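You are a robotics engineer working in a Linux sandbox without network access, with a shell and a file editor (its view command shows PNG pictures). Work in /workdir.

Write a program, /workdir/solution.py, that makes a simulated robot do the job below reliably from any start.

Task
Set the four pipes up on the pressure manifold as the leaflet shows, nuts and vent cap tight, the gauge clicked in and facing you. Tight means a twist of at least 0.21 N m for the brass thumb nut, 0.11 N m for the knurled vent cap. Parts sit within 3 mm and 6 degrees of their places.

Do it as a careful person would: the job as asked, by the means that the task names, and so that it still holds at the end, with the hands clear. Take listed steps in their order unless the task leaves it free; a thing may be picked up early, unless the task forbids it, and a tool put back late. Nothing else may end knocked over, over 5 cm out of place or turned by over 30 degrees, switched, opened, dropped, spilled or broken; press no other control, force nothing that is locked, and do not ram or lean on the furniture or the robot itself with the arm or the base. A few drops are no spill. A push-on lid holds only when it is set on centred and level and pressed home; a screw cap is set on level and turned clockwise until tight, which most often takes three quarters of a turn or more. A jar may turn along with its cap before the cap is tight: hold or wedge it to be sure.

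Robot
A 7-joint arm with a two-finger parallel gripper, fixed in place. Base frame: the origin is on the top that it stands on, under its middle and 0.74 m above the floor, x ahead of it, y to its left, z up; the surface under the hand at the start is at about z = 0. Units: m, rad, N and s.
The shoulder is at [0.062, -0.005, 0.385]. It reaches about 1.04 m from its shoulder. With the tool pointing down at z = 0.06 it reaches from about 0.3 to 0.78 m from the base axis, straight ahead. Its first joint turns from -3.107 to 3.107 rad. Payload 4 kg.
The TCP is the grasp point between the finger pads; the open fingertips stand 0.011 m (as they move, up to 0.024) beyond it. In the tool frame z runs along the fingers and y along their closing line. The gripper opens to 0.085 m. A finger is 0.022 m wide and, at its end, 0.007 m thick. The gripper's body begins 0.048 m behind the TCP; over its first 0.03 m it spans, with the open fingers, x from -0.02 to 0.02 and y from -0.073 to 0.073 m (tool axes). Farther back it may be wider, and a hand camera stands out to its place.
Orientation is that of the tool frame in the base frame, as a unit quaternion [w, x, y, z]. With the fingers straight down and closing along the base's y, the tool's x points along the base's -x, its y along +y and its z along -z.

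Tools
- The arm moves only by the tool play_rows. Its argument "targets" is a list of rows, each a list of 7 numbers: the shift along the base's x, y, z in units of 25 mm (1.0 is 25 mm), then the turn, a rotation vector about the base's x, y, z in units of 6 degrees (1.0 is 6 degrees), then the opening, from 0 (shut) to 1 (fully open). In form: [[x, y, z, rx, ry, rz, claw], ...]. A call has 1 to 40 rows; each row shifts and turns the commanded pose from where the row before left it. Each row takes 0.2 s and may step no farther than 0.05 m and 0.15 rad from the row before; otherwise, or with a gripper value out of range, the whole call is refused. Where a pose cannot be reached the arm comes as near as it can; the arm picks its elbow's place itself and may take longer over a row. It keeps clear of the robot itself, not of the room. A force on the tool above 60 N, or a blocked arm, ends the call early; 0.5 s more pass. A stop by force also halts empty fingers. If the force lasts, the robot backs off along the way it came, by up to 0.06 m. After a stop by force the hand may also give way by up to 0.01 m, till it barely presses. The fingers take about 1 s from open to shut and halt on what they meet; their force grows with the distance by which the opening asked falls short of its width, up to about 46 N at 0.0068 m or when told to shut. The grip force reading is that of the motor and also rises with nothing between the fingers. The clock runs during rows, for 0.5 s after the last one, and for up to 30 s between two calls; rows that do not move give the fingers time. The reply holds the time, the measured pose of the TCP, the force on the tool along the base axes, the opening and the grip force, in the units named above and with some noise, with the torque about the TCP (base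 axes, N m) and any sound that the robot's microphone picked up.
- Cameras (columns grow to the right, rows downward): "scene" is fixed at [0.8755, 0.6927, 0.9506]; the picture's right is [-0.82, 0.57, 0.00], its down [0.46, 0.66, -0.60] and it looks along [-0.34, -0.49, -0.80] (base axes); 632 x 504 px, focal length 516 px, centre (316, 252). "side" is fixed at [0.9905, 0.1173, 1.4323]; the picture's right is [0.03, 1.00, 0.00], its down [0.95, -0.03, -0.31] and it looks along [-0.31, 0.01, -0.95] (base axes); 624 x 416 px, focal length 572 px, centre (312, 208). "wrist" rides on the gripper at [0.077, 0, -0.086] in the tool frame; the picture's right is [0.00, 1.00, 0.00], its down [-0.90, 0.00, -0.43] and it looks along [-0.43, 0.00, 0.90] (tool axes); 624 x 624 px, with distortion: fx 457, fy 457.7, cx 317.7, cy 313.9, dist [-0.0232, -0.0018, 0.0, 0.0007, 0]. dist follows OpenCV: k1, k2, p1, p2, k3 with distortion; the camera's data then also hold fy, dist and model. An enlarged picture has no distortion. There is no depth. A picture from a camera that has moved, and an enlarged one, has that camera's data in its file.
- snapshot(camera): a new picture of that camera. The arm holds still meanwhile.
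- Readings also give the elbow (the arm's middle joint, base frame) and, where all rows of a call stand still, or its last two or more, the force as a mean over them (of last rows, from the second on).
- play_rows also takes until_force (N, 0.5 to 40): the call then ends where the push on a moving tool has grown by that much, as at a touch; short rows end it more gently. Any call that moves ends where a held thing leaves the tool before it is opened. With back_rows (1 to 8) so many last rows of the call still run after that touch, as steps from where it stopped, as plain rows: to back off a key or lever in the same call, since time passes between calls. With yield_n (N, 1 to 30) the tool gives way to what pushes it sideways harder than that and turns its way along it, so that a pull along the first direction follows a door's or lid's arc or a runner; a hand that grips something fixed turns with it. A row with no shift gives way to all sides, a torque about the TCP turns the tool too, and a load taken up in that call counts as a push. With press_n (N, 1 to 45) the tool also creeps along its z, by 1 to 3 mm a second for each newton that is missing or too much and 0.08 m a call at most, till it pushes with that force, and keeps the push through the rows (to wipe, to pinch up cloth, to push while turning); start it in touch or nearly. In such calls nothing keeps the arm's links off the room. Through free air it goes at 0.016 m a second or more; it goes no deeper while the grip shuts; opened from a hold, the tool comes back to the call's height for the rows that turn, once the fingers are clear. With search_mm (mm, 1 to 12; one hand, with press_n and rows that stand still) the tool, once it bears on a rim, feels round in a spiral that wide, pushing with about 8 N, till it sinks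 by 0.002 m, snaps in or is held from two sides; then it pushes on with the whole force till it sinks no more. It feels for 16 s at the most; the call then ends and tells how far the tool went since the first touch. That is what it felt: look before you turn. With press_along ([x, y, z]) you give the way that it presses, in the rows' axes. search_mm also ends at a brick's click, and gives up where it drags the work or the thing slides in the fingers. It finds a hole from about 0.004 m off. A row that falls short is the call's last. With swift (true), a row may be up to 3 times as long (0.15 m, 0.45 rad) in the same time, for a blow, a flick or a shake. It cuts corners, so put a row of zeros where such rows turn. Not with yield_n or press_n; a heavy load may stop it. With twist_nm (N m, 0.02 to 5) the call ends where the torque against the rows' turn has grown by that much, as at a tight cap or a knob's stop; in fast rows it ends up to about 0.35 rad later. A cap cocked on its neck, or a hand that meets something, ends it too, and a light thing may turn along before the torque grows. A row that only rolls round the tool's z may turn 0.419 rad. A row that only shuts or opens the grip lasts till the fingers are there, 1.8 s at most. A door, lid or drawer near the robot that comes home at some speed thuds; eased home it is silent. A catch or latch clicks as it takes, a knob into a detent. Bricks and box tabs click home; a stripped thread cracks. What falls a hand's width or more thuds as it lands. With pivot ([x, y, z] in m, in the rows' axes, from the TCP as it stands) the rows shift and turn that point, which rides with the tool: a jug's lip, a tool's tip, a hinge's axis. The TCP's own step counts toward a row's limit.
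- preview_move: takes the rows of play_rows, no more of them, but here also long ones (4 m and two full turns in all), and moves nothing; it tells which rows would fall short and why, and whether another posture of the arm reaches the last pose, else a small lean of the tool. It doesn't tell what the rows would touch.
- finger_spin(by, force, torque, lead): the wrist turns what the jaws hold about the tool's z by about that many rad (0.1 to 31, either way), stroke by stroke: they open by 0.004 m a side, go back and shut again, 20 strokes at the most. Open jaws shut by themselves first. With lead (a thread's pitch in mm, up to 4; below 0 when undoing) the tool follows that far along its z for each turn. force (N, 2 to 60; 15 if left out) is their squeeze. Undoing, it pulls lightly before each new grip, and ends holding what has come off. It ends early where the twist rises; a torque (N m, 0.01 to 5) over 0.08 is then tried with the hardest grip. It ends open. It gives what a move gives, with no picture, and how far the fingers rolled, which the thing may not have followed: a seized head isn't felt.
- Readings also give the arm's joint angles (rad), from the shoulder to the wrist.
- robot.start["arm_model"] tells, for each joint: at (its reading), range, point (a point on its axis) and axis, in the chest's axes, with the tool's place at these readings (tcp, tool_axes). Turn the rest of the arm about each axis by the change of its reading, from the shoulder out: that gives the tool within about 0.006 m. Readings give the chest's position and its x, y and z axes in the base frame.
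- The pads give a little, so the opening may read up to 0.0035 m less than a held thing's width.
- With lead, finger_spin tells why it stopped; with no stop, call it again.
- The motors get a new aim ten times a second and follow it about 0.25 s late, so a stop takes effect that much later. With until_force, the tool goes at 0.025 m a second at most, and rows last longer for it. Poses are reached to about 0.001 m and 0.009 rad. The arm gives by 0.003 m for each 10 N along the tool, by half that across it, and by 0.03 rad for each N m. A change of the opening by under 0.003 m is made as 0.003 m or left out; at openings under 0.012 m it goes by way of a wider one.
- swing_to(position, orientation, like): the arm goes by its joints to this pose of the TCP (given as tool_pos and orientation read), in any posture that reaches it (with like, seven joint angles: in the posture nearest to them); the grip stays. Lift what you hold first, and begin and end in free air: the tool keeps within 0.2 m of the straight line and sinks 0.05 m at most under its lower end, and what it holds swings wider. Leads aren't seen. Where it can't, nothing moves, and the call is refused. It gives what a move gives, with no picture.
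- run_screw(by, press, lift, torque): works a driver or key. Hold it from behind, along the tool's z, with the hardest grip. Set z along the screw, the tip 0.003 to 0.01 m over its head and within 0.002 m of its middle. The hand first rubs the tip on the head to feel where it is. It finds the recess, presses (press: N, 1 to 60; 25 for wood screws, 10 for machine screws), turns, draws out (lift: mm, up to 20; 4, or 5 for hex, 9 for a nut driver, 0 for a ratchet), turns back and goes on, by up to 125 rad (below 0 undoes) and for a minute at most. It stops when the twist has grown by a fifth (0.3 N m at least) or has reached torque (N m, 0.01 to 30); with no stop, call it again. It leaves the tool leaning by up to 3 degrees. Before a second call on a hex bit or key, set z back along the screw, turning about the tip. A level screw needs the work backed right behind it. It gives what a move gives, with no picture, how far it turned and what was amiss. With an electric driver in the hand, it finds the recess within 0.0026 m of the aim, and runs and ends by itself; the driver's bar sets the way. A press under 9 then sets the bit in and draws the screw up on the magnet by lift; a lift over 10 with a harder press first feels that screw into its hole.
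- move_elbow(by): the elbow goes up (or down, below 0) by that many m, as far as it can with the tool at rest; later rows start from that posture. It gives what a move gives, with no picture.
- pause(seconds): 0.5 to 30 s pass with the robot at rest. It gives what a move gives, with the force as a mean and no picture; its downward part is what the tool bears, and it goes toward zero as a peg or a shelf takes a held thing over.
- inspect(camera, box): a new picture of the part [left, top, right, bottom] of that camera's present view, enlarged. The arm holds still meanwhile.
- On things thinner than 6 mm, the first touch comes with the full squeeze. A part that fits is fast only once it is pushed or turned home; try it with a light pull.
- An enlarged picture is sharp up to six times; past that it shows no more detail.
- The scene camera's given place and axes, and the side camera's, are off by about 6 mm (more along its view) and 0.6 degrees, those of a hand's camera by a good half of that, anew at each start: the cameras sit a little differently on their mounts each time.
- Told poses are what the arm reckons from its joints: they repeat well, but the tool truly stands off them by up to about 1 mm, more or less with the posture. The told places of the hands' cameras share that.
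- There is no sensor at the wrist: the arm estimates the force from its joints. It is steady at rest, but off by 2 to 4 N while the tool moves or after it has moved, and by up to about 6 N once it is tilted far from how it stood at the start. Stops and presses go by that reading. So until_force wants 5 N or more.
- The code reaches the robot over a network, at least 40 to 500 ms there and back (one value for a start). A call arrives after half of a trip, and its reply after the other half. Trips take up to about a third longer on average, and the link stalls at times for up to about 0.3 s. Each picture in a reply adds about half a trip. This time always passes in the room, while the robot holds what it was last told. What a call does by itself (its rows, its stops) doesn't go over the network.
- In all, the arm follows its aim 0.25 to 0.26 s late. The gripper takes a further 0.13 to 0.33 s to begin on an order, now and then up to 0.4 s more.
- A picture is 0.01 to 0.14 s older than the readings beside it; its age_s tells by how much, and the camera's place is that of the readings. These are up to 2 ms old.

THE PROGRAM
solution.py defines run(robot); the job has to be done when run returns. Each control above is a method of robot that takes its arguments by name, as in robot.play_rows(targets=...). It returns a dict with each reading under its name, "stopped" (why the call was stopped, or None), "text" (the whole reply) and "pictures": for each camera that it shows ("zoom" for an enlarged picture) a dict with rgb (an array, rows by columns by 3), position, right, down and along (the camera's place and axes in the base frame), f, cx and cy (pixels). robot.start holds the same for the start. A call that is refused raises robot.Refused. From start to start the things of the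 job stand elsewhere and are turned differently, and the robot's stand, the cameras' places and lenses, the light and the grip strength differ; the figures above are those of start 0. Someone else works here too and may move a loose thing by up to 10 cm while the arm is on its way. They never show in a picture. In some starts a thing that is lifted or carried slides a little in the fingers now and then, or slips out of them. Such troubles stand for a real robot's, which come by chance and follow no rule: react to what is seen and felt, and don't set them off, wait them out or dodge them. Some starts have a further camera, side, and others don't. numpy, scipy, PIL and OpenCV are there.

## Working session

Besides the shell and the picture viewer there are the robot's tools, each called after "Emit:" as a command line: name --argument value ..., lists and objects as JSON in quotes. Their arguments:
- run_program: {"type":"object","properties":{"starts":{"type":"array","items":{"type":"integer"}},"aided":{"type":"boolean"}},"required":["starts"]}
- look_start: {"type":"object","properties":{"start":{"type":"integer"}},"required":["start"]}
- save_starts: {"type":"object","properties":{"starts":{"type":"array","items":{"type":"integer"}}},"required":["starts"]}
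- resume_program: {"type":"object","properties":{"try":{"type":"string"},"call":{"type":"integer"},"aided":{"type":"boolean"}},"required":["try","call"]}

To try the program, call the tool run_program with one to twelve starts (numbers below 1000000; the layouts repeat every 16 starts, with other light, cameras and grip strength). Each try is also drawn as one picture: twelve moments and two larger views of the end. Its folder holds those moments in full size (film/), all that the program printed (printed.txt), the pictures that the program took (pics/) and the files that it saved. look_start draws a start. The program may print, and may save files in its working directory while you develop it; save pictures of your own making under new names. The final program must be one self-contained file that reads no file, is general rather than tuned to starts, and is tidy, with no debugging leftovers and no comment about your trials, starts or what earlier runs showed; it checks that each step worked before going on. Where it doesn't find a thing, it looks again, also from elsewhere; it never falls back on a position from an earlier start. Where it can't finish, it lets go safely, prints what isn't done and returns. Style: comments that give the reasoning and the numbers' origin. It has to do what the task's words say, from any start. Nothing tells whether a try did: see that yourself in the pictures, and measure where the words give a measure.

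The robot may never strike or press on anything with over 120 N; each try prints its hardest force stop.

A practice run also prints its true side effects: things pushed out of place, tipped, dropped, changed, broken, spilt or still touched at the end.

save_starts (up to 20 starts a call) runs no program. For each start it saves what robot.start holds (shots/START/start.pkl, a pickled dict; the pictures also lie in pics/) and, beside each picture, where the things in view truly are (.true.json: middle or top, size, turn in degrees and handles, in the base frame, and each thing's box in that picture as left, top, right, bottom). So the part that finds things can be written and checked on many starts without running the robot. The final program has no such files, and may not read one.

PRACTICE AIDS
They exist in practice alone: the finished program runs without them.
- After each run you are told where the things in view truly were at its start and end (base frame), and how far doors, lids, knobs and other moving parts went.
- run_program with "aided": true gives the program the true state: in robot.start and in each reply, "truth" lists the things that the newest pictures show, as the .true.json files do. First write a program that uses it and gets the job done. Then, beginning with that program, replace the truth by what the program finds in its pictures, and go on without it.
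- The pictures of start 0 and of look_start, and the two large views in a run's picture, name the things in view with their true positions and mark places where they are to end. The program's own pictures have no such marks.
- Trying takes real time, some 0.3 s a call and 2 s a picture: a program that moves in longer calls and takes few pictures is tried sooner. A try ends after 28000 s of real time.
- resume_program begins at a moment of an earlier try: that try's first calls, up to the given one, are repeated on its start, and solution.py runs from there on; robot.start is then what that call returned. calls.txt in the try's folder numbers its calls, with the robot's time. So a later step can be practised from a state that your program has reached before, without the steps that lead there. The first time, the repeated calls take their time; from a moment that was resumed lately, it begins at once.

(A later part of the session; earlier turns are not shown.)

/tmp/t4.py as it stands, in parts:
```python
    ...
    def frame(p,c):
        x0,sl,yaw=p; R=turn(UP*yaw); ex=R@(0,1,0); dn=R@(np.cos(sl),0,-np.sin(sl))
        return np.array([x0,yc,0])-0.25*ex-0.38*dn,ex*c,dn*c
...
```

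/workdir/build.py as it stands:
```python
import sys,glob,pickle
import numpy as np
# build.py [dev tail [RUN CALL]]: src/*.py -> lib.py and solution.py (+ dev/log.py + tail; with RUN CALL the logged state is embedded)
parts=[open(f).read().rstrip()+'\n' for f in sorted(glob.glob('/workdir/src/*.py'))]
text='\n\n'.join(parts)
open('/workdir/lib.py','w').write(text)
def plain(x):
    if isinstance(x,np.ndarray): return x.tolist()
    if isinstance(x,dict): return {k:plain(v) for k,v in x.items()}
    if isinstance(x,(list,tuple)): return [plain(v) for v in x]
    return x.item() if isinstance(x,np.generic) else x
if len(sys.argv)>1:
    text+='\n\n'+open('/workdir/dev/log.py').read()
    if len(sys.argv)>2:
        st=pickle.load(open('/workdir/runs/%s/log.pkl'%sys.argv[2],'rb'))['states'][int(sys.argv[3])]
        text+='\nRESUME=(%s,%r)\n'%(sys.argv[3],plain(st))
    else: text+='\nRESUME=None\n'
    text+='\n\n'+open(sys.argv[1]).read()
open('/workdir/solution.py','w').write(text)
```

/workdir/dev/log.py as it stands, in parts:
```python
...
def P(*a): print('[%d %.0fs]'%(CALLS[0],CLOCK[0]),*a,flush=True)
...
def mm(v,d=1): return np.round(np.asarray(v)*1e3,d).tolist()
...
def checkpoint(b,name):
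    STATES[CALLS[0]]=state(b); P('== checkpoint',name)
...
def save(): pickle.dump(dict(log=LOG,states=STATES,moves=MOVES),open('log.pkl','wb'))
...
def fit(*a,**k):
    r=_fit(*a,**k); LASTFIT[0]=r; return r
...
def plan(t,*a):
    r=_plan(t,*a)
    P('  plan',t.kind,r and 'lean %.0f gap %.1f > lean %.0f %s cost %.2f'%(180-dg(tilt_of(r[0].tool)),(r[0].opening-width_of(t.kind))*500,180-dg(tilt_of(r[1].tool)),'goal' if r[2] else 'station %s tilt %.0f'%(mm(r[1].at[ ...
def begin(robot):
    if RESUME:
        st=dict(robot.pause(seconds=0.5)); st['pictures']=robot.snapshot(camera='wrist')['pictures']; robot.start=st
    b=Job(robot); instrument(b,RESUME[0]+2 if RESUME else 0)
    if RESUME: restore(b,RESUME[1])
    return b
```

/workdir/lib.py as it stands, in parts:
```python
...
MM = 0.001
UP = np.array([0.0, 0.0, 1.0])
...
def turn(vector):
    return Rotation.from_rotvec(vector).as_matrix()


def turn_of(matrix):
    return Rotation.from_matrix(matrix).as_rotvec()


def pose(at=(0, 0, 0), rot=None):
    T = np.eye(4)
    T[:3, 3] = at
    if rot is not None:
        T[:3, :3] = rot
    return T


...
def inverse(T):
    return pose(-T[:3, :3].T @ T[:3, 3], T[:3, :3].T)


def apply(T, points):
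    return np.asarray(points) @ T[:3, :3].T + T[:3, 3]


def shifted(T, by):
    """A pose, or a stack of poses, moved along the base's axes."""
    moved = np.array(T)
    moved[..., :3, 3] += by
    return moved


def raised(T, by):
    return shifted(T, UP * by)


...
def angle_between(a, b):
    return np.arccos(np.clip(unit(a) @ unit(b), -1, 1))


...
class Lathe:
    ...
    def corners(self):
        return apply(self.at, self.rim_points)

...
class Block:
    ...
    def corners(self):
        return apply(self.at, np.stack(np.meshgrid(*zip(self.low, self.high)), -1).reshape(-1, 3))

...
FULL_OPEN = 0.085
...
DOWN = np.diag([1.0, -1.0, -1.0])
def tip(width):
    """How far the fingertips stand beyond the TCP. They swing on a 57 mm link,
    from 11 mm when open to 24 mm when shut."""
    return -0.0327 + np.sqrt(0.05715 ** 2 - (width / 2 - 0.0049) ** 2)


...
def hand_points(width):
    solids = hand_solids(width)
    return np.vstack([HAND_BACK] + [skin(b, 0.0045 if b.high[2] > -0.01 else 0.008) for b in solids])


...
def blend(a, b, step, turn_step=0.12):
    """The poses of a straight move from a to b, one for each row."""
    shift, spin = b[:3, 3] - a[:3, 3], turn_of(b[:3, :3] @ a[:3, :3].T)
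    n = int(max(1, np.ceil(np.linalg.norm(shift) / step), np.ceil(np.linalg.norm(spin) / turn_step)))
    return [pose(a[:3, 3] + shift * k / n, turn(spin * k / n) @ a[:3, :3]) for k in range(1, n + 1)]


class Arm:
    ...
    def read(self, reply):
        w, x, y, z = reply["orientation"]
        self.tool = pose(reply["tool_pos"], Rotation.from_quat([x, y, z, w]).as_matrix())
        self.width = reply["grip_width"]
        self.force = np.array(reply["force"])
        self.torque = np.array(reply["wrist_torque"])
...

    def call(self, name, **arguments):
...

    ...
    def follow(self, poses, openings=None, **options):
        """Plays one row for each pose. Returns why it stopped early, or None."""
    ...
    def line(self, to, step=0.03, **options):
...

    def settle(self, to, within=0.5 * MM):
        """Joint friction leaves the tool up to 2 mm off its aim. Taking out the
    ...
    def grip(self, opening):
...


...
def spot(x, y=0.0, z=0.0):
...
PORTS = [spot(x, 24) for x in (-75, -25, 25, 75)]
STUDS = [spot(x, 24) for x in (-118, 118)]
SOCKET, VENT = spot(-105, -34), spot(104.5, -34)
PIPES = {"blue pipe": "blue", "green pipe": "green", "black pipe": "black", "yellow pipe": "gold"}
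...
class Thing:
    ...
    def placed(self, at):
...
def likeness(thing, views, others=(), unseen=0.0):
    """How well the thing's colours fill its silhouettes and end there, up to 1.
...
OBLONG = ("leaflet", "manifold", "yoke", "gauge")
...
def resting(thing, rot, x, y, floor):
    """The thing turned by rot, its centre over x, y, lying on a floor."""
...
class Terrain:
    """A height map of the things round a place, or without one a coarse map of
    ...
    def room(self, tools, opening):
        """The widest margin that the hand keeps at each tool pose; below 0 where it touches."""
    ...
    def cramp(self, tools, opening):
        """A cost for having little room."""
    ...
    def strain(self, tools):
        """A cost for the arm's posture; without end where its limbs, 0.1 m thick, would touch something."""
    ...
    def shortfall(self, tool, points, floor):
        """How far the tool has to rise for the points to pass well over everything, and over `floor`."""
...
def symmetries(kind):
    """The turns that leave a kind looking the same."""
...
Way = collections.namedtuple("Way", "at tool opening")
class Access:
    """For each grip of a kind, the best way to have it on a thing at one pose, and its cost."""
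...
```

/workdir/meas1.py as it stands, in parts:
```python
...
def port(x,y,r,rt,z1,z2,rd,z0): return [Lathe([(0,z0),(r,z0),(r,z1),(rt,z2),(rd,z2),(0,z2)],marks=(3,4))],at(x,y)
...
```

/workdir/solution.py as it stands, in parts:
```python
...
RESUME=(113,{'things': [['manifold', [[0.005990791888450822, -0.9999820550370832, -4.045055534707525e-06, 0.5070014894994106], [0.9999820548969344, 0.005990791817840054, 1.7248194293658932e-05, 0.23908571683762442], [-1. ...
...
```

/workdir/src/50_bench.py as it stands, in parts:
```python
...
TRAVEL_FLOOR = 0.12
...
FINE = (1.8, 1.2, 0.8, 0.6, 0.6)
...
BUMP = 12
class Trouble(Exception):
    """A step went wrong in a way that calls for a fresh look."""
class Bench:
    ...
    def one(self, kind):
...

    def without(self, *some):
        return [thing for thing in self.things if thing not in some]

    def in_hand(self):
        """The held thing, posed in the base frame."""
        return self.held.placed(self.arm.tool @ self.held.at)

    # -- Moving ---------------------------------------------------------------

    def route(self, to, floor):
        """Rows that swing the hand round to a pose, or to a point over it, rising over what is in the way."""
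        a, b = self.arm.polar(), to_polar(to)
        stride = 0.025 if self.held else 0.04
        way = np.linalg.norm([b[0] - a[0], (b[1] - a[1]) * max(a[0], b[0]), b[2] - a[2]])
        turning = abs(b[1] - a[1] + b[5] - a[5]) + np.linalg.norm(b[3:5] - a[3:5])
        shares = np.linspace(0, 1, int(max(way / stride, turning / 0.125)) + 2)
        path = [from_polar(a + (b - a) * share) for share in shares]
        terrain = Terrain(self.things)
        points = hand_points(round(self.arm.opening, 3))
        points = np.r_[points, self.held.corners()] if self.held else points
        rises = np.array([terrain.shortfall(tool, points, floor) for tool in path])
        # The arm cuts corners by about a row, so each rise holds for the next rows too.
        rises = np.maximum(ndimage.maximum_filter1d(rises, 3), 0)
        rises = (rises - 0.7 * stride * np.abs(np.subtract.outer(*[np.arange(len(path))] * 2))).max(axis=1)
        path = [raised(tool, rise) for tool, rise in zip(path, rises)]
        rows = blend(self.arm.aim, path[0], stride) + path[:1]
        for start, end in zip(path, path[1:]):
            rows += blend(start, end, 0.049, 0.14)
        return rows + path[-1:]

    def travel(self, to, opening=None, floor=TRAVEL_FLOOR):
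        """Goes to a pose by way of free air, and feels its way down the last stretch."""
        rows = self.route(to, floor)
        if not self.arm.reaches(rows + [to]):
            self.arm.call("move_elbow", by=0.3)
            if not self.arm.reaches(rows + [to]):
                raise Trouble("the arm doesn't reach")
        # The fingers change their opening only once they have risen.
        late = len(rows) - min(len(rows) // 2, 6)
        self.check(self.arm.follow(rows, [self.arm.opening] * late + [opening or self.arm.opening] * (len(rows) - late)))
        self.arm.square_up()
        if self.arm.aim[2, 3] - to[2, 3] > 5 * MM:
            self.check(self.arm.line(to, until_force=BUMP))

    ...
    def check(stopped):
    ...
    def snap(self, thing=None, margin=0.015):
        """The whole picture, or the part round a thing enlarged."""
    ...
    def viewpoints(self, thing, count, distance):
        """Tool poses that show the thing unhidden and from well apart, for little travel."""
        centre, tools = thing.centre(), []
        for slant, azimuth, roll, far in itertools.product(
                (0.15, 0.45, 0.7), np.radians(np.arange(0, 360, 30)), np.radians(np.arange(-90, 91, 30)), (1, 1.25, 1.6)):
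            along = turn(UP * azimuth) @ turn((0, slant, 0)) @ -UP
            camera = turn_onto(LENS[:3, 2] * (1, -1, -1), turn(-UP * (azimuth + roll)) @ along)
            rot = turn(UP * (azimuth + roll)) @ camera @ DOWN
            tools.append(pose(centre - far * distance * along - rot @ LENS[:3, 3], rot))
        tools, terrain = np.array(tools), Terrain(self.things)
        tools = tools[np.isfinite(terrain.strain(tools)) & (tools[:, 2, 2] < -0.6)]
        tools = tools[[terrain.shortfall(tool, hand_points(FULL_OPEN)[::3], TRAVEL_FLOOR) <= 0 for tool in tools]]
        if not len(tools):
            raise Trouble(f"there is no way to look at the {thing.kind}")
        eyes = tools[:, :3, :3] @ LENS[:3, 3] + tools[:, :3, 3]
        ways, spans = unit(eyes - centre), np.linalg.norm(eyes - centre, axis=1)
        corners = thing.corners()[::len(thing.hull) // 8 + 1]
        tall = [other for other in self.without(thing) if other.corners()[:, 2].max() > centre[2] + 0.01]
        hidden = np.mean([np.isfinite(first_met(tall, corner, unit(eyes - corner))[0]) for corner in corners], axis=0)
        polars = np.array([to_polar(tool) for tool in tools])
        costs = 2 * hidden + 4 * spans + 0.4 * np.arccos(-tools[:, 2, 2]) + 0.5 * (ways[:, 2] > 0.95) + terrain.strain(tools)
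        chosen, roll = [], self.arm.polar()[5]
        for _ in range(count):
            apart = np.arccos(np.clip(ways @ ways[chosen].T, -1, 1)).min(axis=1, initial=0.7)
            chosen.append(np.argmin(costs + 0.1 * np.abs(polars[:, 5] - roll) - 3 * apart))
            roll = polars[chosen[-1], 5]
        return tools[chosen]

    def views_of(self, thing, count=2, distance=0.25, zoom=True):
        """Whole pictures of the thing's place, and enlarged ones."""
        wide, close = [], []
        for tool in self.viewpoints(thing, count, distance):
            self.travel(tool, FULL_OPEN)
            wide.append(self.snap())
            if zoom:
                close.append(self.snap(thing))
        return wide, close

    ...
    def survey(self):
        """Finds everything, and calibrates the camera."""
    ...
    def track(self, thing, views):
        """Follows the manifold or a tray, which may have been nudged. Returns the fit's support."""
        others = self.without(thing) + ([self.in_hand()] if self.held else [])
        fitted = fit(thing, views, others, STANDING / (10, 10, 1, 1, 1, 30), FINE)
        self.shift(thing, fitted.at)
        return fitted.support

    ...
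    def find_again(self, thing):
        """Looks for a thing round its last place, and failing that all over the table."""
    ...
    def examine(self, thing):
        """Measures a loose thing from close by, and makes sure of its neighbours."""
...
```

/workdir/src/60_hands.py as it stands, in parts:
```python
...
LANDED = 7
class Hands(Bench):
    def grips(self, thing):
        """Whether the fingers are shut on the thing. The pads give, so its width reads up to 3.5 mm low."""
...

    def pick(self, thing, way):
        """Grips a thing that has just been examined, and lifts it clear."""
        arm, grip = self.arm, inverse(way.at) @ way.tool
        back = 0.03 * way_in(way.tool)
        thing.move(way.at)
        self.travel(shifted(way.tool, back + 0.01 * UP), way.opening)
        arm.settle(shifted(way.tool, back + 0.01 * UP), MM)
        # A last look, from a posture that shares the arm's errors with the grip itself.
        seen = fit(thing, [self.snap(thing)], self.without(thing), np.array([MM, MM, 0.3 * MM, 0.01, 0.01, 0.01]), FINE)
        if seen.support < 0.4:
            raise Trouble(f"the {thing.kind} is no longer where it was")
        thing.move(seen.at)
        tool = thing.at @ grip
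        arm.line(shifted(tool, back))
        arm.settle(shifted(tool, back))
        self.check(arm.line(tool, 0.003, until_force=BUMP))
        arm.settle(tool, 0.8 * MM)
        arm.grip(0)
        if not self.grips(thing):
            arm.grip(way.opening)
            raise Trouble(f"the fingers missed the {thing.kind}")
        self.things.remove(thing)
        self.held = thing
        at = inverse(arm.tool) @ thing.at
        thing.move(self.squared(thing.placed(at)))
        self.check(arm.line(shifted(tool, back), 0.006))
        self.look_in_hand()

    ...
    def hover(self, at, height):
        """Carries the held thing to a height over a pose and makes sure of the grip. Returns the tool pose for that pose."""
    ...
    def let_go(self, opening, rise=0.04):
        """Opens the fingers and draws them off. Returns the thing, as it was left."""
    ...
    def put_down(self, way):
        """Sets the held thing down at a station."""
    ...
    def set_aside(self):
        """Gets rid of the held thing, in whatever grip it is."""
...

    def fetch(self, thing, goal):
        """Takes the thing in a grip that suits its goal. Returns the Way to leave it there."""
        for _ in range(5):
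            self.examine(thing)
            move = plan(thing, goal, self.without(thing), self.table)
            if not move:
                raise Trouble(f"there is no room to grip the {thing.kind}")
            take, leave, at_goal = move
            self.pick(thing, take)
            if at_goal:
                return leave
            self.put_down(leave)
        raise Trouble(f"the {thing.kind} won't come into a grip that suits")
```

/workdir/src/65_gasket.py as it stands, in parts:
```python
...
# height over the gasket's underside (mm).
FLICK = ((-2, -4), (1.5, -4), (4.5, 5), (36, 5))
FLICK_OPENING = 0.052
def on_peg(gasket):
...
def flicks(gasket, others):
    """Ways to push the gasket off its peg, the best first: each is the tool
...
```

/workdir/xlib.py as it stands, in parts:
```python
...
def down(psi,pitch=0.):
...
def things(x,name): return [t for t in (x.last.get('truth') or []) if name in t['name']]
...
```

View /workdir/dbg/a.png

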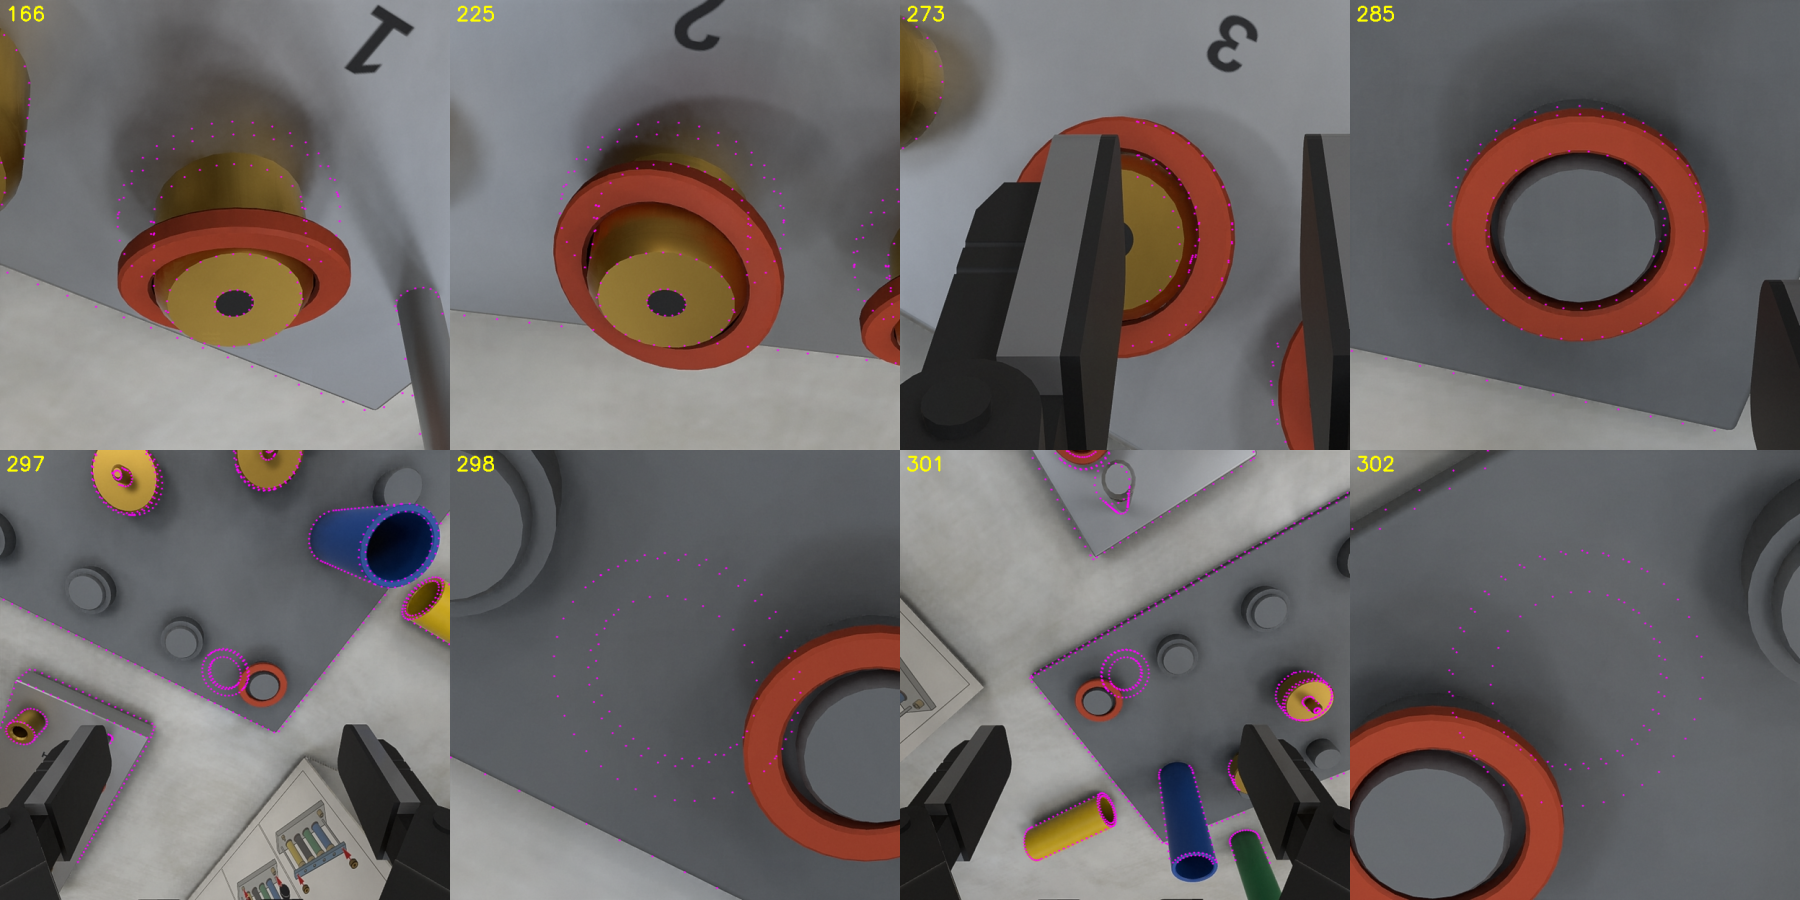

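```bash
cd /workdir
python3 - <<'E'
p='src/65_gasket.py'; s=open(p).read()
s=s.replace("FLICK = ((-2, -4), (1.5, -4), (4.5, 5), (36, 5))","FLICK = ((-2, -6.5), (1.5, -6.5), (6, 5), (36, 5))")
open(p,'w').write(s)
p='src/50_bench.py'; s=open(p).read()
s=s.replace("STANDING / (10, 10, 1, 1, 1, 30), FINE)","np.array([MM, MM, 1e-5, 1e-4, 1e-4, 0.002]), FINE)")
s=s.replace("terrain.shortfall(tool, hand_points(FULL_OPEN)[::3], TRAVEL_FLOOR) <= 0","terrain.shortfall(tool, self.outline(FULL_OPEN)[::3], TRAVEL_FLOOR) <= 0")
s=s.replace('''        points = hand_points(round(self.arm.opening, 3))
        points = np.r_[points, self.held.corners()] if self.held else points
''','''        points = self.outline(self.arm.width)
''')
s=s.replace('''    # -- Moving ---------------------------------------------------------------
''','''    def outline(self, width):
        """Points all over the hand and what it holds, in the tool's frame."""
        points = hand_points(round(width, 3))
        return np.r_[points, self.held.corners()] if self.held else points

    # -- Moving ---------------------------------------------------------------
''')
s=s.replace("            self.travel(tool, FULL_OPEN)\n","            self.travel(tool, FULL_OPEN)\n")
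s=s.replace('''        # The fingers change their opening only once they have risen.
        late = len(rows) - min(len(rows) // 2, 6)
        self.check(self.arm.follow(rows, [self.arm.opening] * late + [opening or self.arm.opening] * (len(rows) - late)))
''','''        # Empty fingers change their opening, but only once they have risen.
        late = len(rows) if self.held or opening is None else len(rows) - min(len(rows) // 2, 6)
        self.check(self.arm.follow(rows, [self.arm.opening] * late + [opening] * (len(rows) - late)))
''')
open(p,'w').write(s)
p='src/60_hands.py'; s=open(p).read()
a=s.index('    def fetch(self')
s=s[:a]+'''    def fetch(self, thing, goal):
        """Takes a thing that has just been examined in a grip that suits its goal."""
        for _ in range(5):
            move = plan(thing, goal, self.without(thing), self.table)
            if not move:
                raise Trouble(f"there is no room to grip the {thing.kind}")
            take, leave, at_goal = move
            self.pick(thing, take)
            if at_goal:
                return
            self.put_down(leave)
            self.examine(thing)
        raise Trouble(f"the {thing.kind} won't come into a grip that suits")

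    def recover(self):
        """After trouble: backs off upward, and takes note of a part that has left the fingers."""
        arm = self.arm
        arm.aim = arm.tool
        if self.held and not self.grips(self.held):
            thing, self.held = self.held, None
            fallen = thing.placed(arm.tool @ thing.at)
            thing.move(resting(thing, fallen.at[:3, :3], *fallen.centre()[:2], 0).at)
            self.things.append(thing)
        arm.line(raised(arm.aim, 0.04), 0.008, until_force=40)
'''
s=s.replace('''        seen = fit(thing, [self.snap(thing)], self.without(thing), np.array([MM, MM, 0.3 * MM, 0.01, 0.01, 0.01]), FINE)
        if seen.support < 0.4:
            raise Trouble(f"the {thing.kind} is no longer where it was")
        thing.move(seen.at)
''','''        self.look_again(thing)
''').replace('''        # A last look, from a posture that shares the arm's errors with the grip itself.
''','')
s=s.replace('''    def pick(self, thing, way):''','''    def look_again(self, thing):
        """A last look at a thing under the hand, from a posture that shares its errors with the grip."""
        seen = fit(thing, [self.snap(thing)], self.without(thing), np.array([MM, MM, 0.3 * MM, 0.01, 0.01, 0.01]), FINE)
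        if seen.support < 0.4:
            raise Trouble(f"the {thing.kind} is no longer where it was")
        thing.move(seen.at)

    def pick(self, thing, way):''')
open(p,'w').write(s)
E
cat > src/70_job.py <<'E'
# ---------------------------------------------------------------------------
# The job
# ---------------------------------------------------------------------------

# For each kind (mm): the height of its place over the table; how far over that
# it begins to enter; and how far over it a push leaves it, to be finished later.
SEATS = {"gasket": (20, 20, 23), "stopper": (101, 12, 0), "yoke": (127, 27, 0), "nut": (138, 16, 8.5),
         "cap": (30, 11, 6), "gauge": (24, 14, 0), **{pipe: (23, 17, 0) for pipe in PIPES}}
# The task asks for 0.21 and 0.11 N m; these leave room for the error of the arm's estimate.
NUT_TORQUE, CAP_TORQUE = 0.3, 0.17
NUT_PITCH = 1.25


def steps(order):
    """The leaflet's steps: a name, the kind of part, and its place on the manifold."""
    listed = [(f"{kind} on port {k + 1}", kind, PORTS[k]) for row in (["gasket"] * 4, order, ["stopper"] * 4)
              for k, kind in enumerate(row)]
    listed += [("yoke", "yoke", spot(0, 24)), ("left nut", "nut", STUDS[0]), ("right nut", "nut", STUDS[1]),
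               ("vent cap", "cap", VENT), ("gauge", "gauge", SOCKET)]
    return [(name, kind, at @ spot(0, 0, SEATS[kind][0])) for name, kind, at in listed]


class Job(Hands):
    def goal(self, place):
        return self.one("manifold").at @ place

    def offset(self, part, place):
        """How a part stands to its place: off to the side, over it, and turned."""
        twins = self.goal(place) @ symmetries(part.kind)
        way = part.centre() - apply(twins[0], part.middle)
        turned = min(angle_between(part.at[:3, 2], twin[:3, 2]) for twin in twins)
        if part.kind in OBLONG:
            turned = min(np.linalg.norm(turn_of(part.at[:3, :3] @ twin[:3, :3].T)) for twin in twins)
        return np.hypot(*way[:2]), way[2], turned

    def sits(self, part, place):
        """Within the task's 3 mm and 6 degrees, less what the pictures may be off by."""
        aside, over, turned = self.offset(part, place)
        return np.hypot(aside, over) < 2.5 * MM and turned < np.radians(4.5)

    def is_on(self, part, place):
        """Whether the part needs no new grip, but at most a press or turns."""
        aside, over, turned = self.offset(part, place)
        return self.sits(part, place) or (aside < 3 * MM and 0 < over < (SEATS[part.kind][2] + 1.5) * MM
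                                          and turned < (0.6 if part.kind == "gasket" else 0.07))

    # -- Putting in -----------------------------------------------------------

    def align(self, place):
        """Brings the held part just over its place. Returns the Way that has it in the place."""
        arm, kind, manifold = self.arm, self.held.kind, self.one("manifold")
        entry = SEATS[kind][1] * MM
        for _ in range(3):
            terrain = Terrain(self.things, self.goal(place)[:3, 3])
            access = Access(kind, inverse(self.held.at)[None], self.goal(place), terrain)
            if not np.isfinite(access.costs[0]):
                self.set_aside()
                raise Trouble(f"the {kind} needs a new grip")
            way = access.way(0)
            twin = inverse(manifold.at) @ way.at
            self.hover(way.at, entry + 0.013)
            if self.track(manifold, [self.snap()]) < 0.3:
                self.find_again(manifold)
                continue
            tool = manifold.at @ twin @ inverse(self.held.at)
            if np.linalg.norm(tool - way.tool) < 0.06 and terrain.room(tool[None], way.opening)[0] >= 0:
                arm.line(raised(tool, entry + 4 * MM))
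                arm.settle(raised(tool, entry + 4 * MM), 0.4 * MM)
                return Way(manifold.at @ twin, tool, way.opening)
        raise Trouble(f"the {kind} won't line up with its place")

    def put_in(self, place):
        """Lowers the held part into its place as far as it goes, and lets go."""
        arm, kind = self.arm, self.held.kind
        way = self.align(place)
        end = raised(way.tool, SEATS[kind][2] * MM)
        if kind == "gasket":
            # A fingertip fills part of its bore, so it is let fall from just over the port.
            arm.line(end)
        else:
            arm.line(raised(end, -3 * MM), 0.002, until_force=LANDED)
            if arm.tool[2, 3] > end[2, 3] + 2.5 * MM:
                arm.follow([arm.aim] * 3, press_n=15, search_mm=4, press_along=[0, 0, -1])
            if arm.tool[2, 3] > end[2, 3] + 2.5 * MM or not self.grips(self.held):
                raise Trouble(f"the {kind} didn't go in")
        self.let_go(way.opening)

    def confirm(self, part, place):
        """Looks at a part under the hand that should now sit in its place."""
        twin = min(self.goal(place) @ symmetries(part.kind), key=lambda at: np.abs(at - part.at).sum())
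        view, others = self.snap(part.placed(twin)), self.without(part)
        seen = fit(part.placed(twin), [view], others, np.array([MM, MM, 2 * MM, 0.03, 0.03, 0.05]), (3,) + FINE)
        self.seen = seen
        if seen.support < 0.5 or not self.sits(seen, place) or likeness(seen, [view], others) < 0.4:
            raise Trouble(f"the {part.kind} doesn't seem to sit in its place")
        part.move(seen.at)

    def upright_over(self, point, opening):
        """The best tool pose with the fingers straight down and their tips round a point."""
        terrain = Terrain(self.things, point)
        tools = np.array([pose(point + UP * tip(opening), turn(UP * yaw) @ DOWN) for yaw in np.radians(np.arange(0, 360, 10))])
        return tools, terrain.strain(tools), terrain

    # -- Gaskets ----------------------------------------------------------------

    def flick(self, gasket):
        """Pushes a gasket off its peg."""
        arm = self.arm
        for attempt in range(4):
            ways = flicks(gasket, self.without(gasket))
            if not ways:
                raise Trouble("there is no room at the gasket's peg")
            tools, landing = ways[min(attempt, len(ways) - 1)]
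            centre = gasket.centre()
            self.travel(raised(tools[0], 0.035), FLICK_OPENING)
            arm.settle(raised(tools[0], 0.035), MM)
            self.look_again(gasket)
            start, pressed, lifted, end = shifted(tools, gasket.centre() - centre)
            self.check(arm.line(start, 0.004, until_force=BUMP))
            arm.settle(start, 0.4 * MM)
            gasket.move(landing)
            self.check(arm.follow(blend(start, pressed, MM) + blend(pressed, lifted, MM) + blend(lifted, end, 0.003)))
            arm.line(raised(end, 0.03))
            self.examine(gasket)
            if not on_peg(gasket):
                return
        raise Trouble("the gasket stays on its peg")

    def press_gasket(self, gasket, place):
        """A gasket that falls onto its port hangs there aslant. Both fingertips, astride the port, take it down."""
        arm, opening = self.arm, 0.029
        gasket.move(self.goal(place))
        terrain = Terrain(self.without(gasket), gasket.centre())
        tools = np.array([pose(gasket.centre() + UP * (1.5 * MM + tip(opening)), turn(UP * yaw) @ DOWN)
                          for yaw in np.radians(np.arange(0, 360, 10))])
        # The port itself leaves just 2 mm, so the rest of the room is judged with wider fingers.
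        tool = tools[np.argmin(terrain.strain(tools) + terrain.cramp(tools, 0.045))]
        self.travel(raised(tool, 0.035), opening)
        arm.settle(raised(tool, 0.035), MM)
        before = gasket.centre()
        view = self.snap()
        self.track(self.one("manifold"), [view])
        tool = shifted(tool, apply(self.goal(place), gasket.middle) - before)
        arm.line(raised(tool, 0.022))
        arm.settle(raised(tool, 0.022))
        arm.line(raised(tool, -0.5 * MM), 0.002, until_force=BUMP)
        arm.line(raised(tool, 0.05), 0.008)
E
cat > dev/t_capgauge.py <<'E'
def Z(b,tool): return 'dz %.1f dxy %s F %s T %s w %.1f'%((b.arm.tool[2,3]-tool[2,3])*1e3,mm((b.arm.tool-tool)[:2,3]),np.round(b.arm.force,1).tolist(),np.round(b.arm.torque,3).tolist(),b.arm.width*1e3)
def run(robot):
    b=begin(robot); arm=b.arm
    try:
        if not RESUME: b.survey(); checkpoint(b,'survey')
        cap=b.one('cap'); place=VENT@spot(0,0,30)
        b.examine(cap); b.fetch(cap,b.goal(place)); way=b.align(place); checkpoint(b,'cap over')
        arm.line(raised(way.tool,-0.003),0.001,until_force=6); P('cap down',Z(b,way.tool)); checkpoint(b,'cap down')
        for k in range(8):
            r=arm.call('finger_spin',by=3.14,force=15,torque=0.17,lead=1.0); P('spin',r.get('fingers rolled'),Z(b,way.tool))
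            arm.aim=arm.tool; arm.opening=arm.width
            t=cap.placed(b.goal(place)@pose(UP*(arm.tool[2,3]-way.tool[2,3]))); s=fit(t,[b.snap(t)],(),np.array([3e-4,3e-4,3e-3,.02,.02,.02]),(4,2.5)+FINE); P('   cap z',mm(s.at[2,3]),'%.2f'%s.support)
            if 'twist' in (r['stopped'] or ''): break
        b.let_go(0.045); cap.move(b.goal(place)); cap.seated=True; checkpoint(b,'cap done')
        g=b.one('gauge'); place=SOCKET@spot(0,0,24)
        b.examine(g); b.fetch(g,b.goal(place)); way=b.align(place); checkpoint(b,'gauge over')
        for f in (6,10,10,10):
            arm.line(raised(way.tool,-0.012),0.001,until_force=f); P('gauge down',Z(b,way.tool)); P(arm.reply['text'][-150:] if 'click' in arm.reply['text'] else '')
        checkpoint(b,'gauge down')
    except Trouble as e: P('TROUBLE',e)
    finally: save()
E
python3 build.py dev/t_capgauge.py 027_start0 113
```

```text
(no output)
```

Emit:
resume_program --try "027_start0" --call 113

```text
start 0: the program ran to its end; ended at 309 s after 99 calls; force stops 0; side effects: hm gauge is still touched; picture: runs/030_start0/film.png
truly, at the start (base frame, m): pressure manifold middle [0.507, 0.24, 0.077], turned 90.0 degrees; flat gasket middle [0.605, 0.015, 0.022], turned 90.0 degrees; blue test pipe middle [0.41, -0.096, 0.053], turned 16.0 degrees; brass stopper middle [0.648, -0.236, 0.02], turned 160.0 degrees; flat gasket middle [0.535, 0.015, 0.022], turned 90.0 degrees; green test pipe middle [0.429, -0.226, 0.045], turned 55.0 degrees; brass stopper middle [0.535, -0.06, 0.028], turned 90.0 degrees; flat gasket middle [0.465, 0.015, 0.022], turned 90.0 degrees; black test pipe middle [0.514, -0.256, 0.045], turned 76.0 degrees; brass stopper middle [0.473, -0.11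, 0.028], turned 39.0 degrees; flat gasket middle [0.395, 0.015, 0.022], turned 90.0 degrees; yellow test pipe middle [0.289, -0.096, 0.015], turned 92.0 degrees; brass stopper middle [0.616, 0.118, 0.02], turned -135.0 degrees; clamp yoke middle [0.526, 0.494, 0.025], turned -178.0 degrees; brass thumb nut middle [0.534, 0.412, 0.008], turned -18.0 degrees; brass thumb nut middle [0.53, 0.545, 0.016], turned -176.0 degrees
truly, at the end (base frame, m): pressure manifold middle [0.507, 0.239, 0.077], turned 90.0 degrees; flat gasket middle [0.605, 0.015, 0.022], turned 90.0 degrees; blue test pipe middle [0.41, -0.096, 0.053], turned 16.0 degrees; brass stopper middle [0.648, -0.236, 0.02], turned 160.0 degrees; flat gasket middle [0.535, 0.015, 0.022], turned 90.0 degrees; green test pipe middle [0.429, -0.226, 0.045], turned 55.0 degrees; brass stopper middle [0.535, -0.06, 0.028], turned 90.0 degrees; flat gasket middle [0.465, 0.015, 0.022], turned 90.0 degrees; black test pipe middle [0.514, -0.256, 0.045], turned 76.0 degrees; brass stopper middle [0.473, -0.11, 0.028], turned 39.0 degrees; flat gasket middle [0.395, 0.015, 0.022], turned 90.0 degrees; yellow test pipe middle [0.289, -0.096, 0.015], turned 92.0 degrees; brass stopper middle [0.616, 0.118, 0.02], turned -135.0 degrees; clamp yoke middle [0.527, 0.494, 0.025], turned -178.0 degrees; brass thumb nut middle [0.534, 0.412, 0.008], turned -18.0 degrees; brass thumb nut middle [0.53, 0.545, 0.016], turned -176.0 degrees
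[124 161s] examined cap [540.1, 598.7, 18.0] tilt 0.2 
[124 161s]   plan cap lean 15 gap 7.0 > lean 15 goal cost 0.74
[136 179s]   in hand cap w 27.9 moved [0.7, 0.2, -0.8] [0.0, 0.0, 0.0] sup 0.76
[141 189s]   in hand cap w 27.9 moved [0.5, 0.2, 0.1] [-0.0, -0.0, -0.0] sup 0.62
[142 189s]   track manifold [0.2, 0.1] 0.0 sup 0.67
[147 195s] == checkpoint cap over
[148 199s]   STOP play_rows stopped in row 15: the force on the tool changed by as much as was asked; the commanded pose now lies on the r F [0.7, 1.3, -1.4]
[148 199s] cap down dz 3.0 dxy [0.7, 0.9] F [0.7, 1.3, -1.4] T [-0.02, 0.13, 0.01] w 27.9
[148 199s] == checkpoint cap down
[149 211s]   STOP finger_spin the twist at the wrist rose to the torque asked for F [1.4, -0.1, -0.5]
[149 211s] spin 0.035 dz 3.0 dxy [0.3, 1.0] F [1.4, -0.1, -0.5] T [0.03, 0.21, -0.01] w 42.0
[150 211s]    cap z 32.3 0.63
[152 214s] == checkpoint cap done
[160 222s] examined gauge [394.9, 602.6, 17.6] tilt 90.1 
[160 222s]   plan gauge lean 15 gap 7.0 > lean 15 station [348.0, 224.0, 10.0] tilt 90 cost 2.53
[172 244s]   in hand gauge w 48.1 moved [0.4, 0.3, -0.4] [0.0, 0.1, -0.0] sup 0.61
[176 255s]   in hand gauge w 48.1 moved [-0.5, 0.2, 0.2] [0.0, 0.2, 0.1] sup 0.66
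[192 272s] examined gauge [383.9, 225.2, 9.6] tilt 89.9 
[192 272s]   plan gauge lean 30 gap 7.0 > lean 60 station [423.0, 586.0, 12.0] tilt 0 cost 1.43
[203 292s]   in hand gauge w 48.1 moved [0.1, 0.1, 0.0] [0.0, 0.2, 0.0] sup 0.84
[208 304s]   in hand gauge w 48.1 moved [-0.3, 0.1, -0.8] [0.0, -0.3, -0.1] sup 0.82
[211 308s]   STOP play_rows stopped in row 9: the force on the tool changed by as much as was asked; the commanded pose now lies on the ro F [0.2, 1.5, 0.9]
[212 309s] TROUBLE the gauge met something on its way down
```

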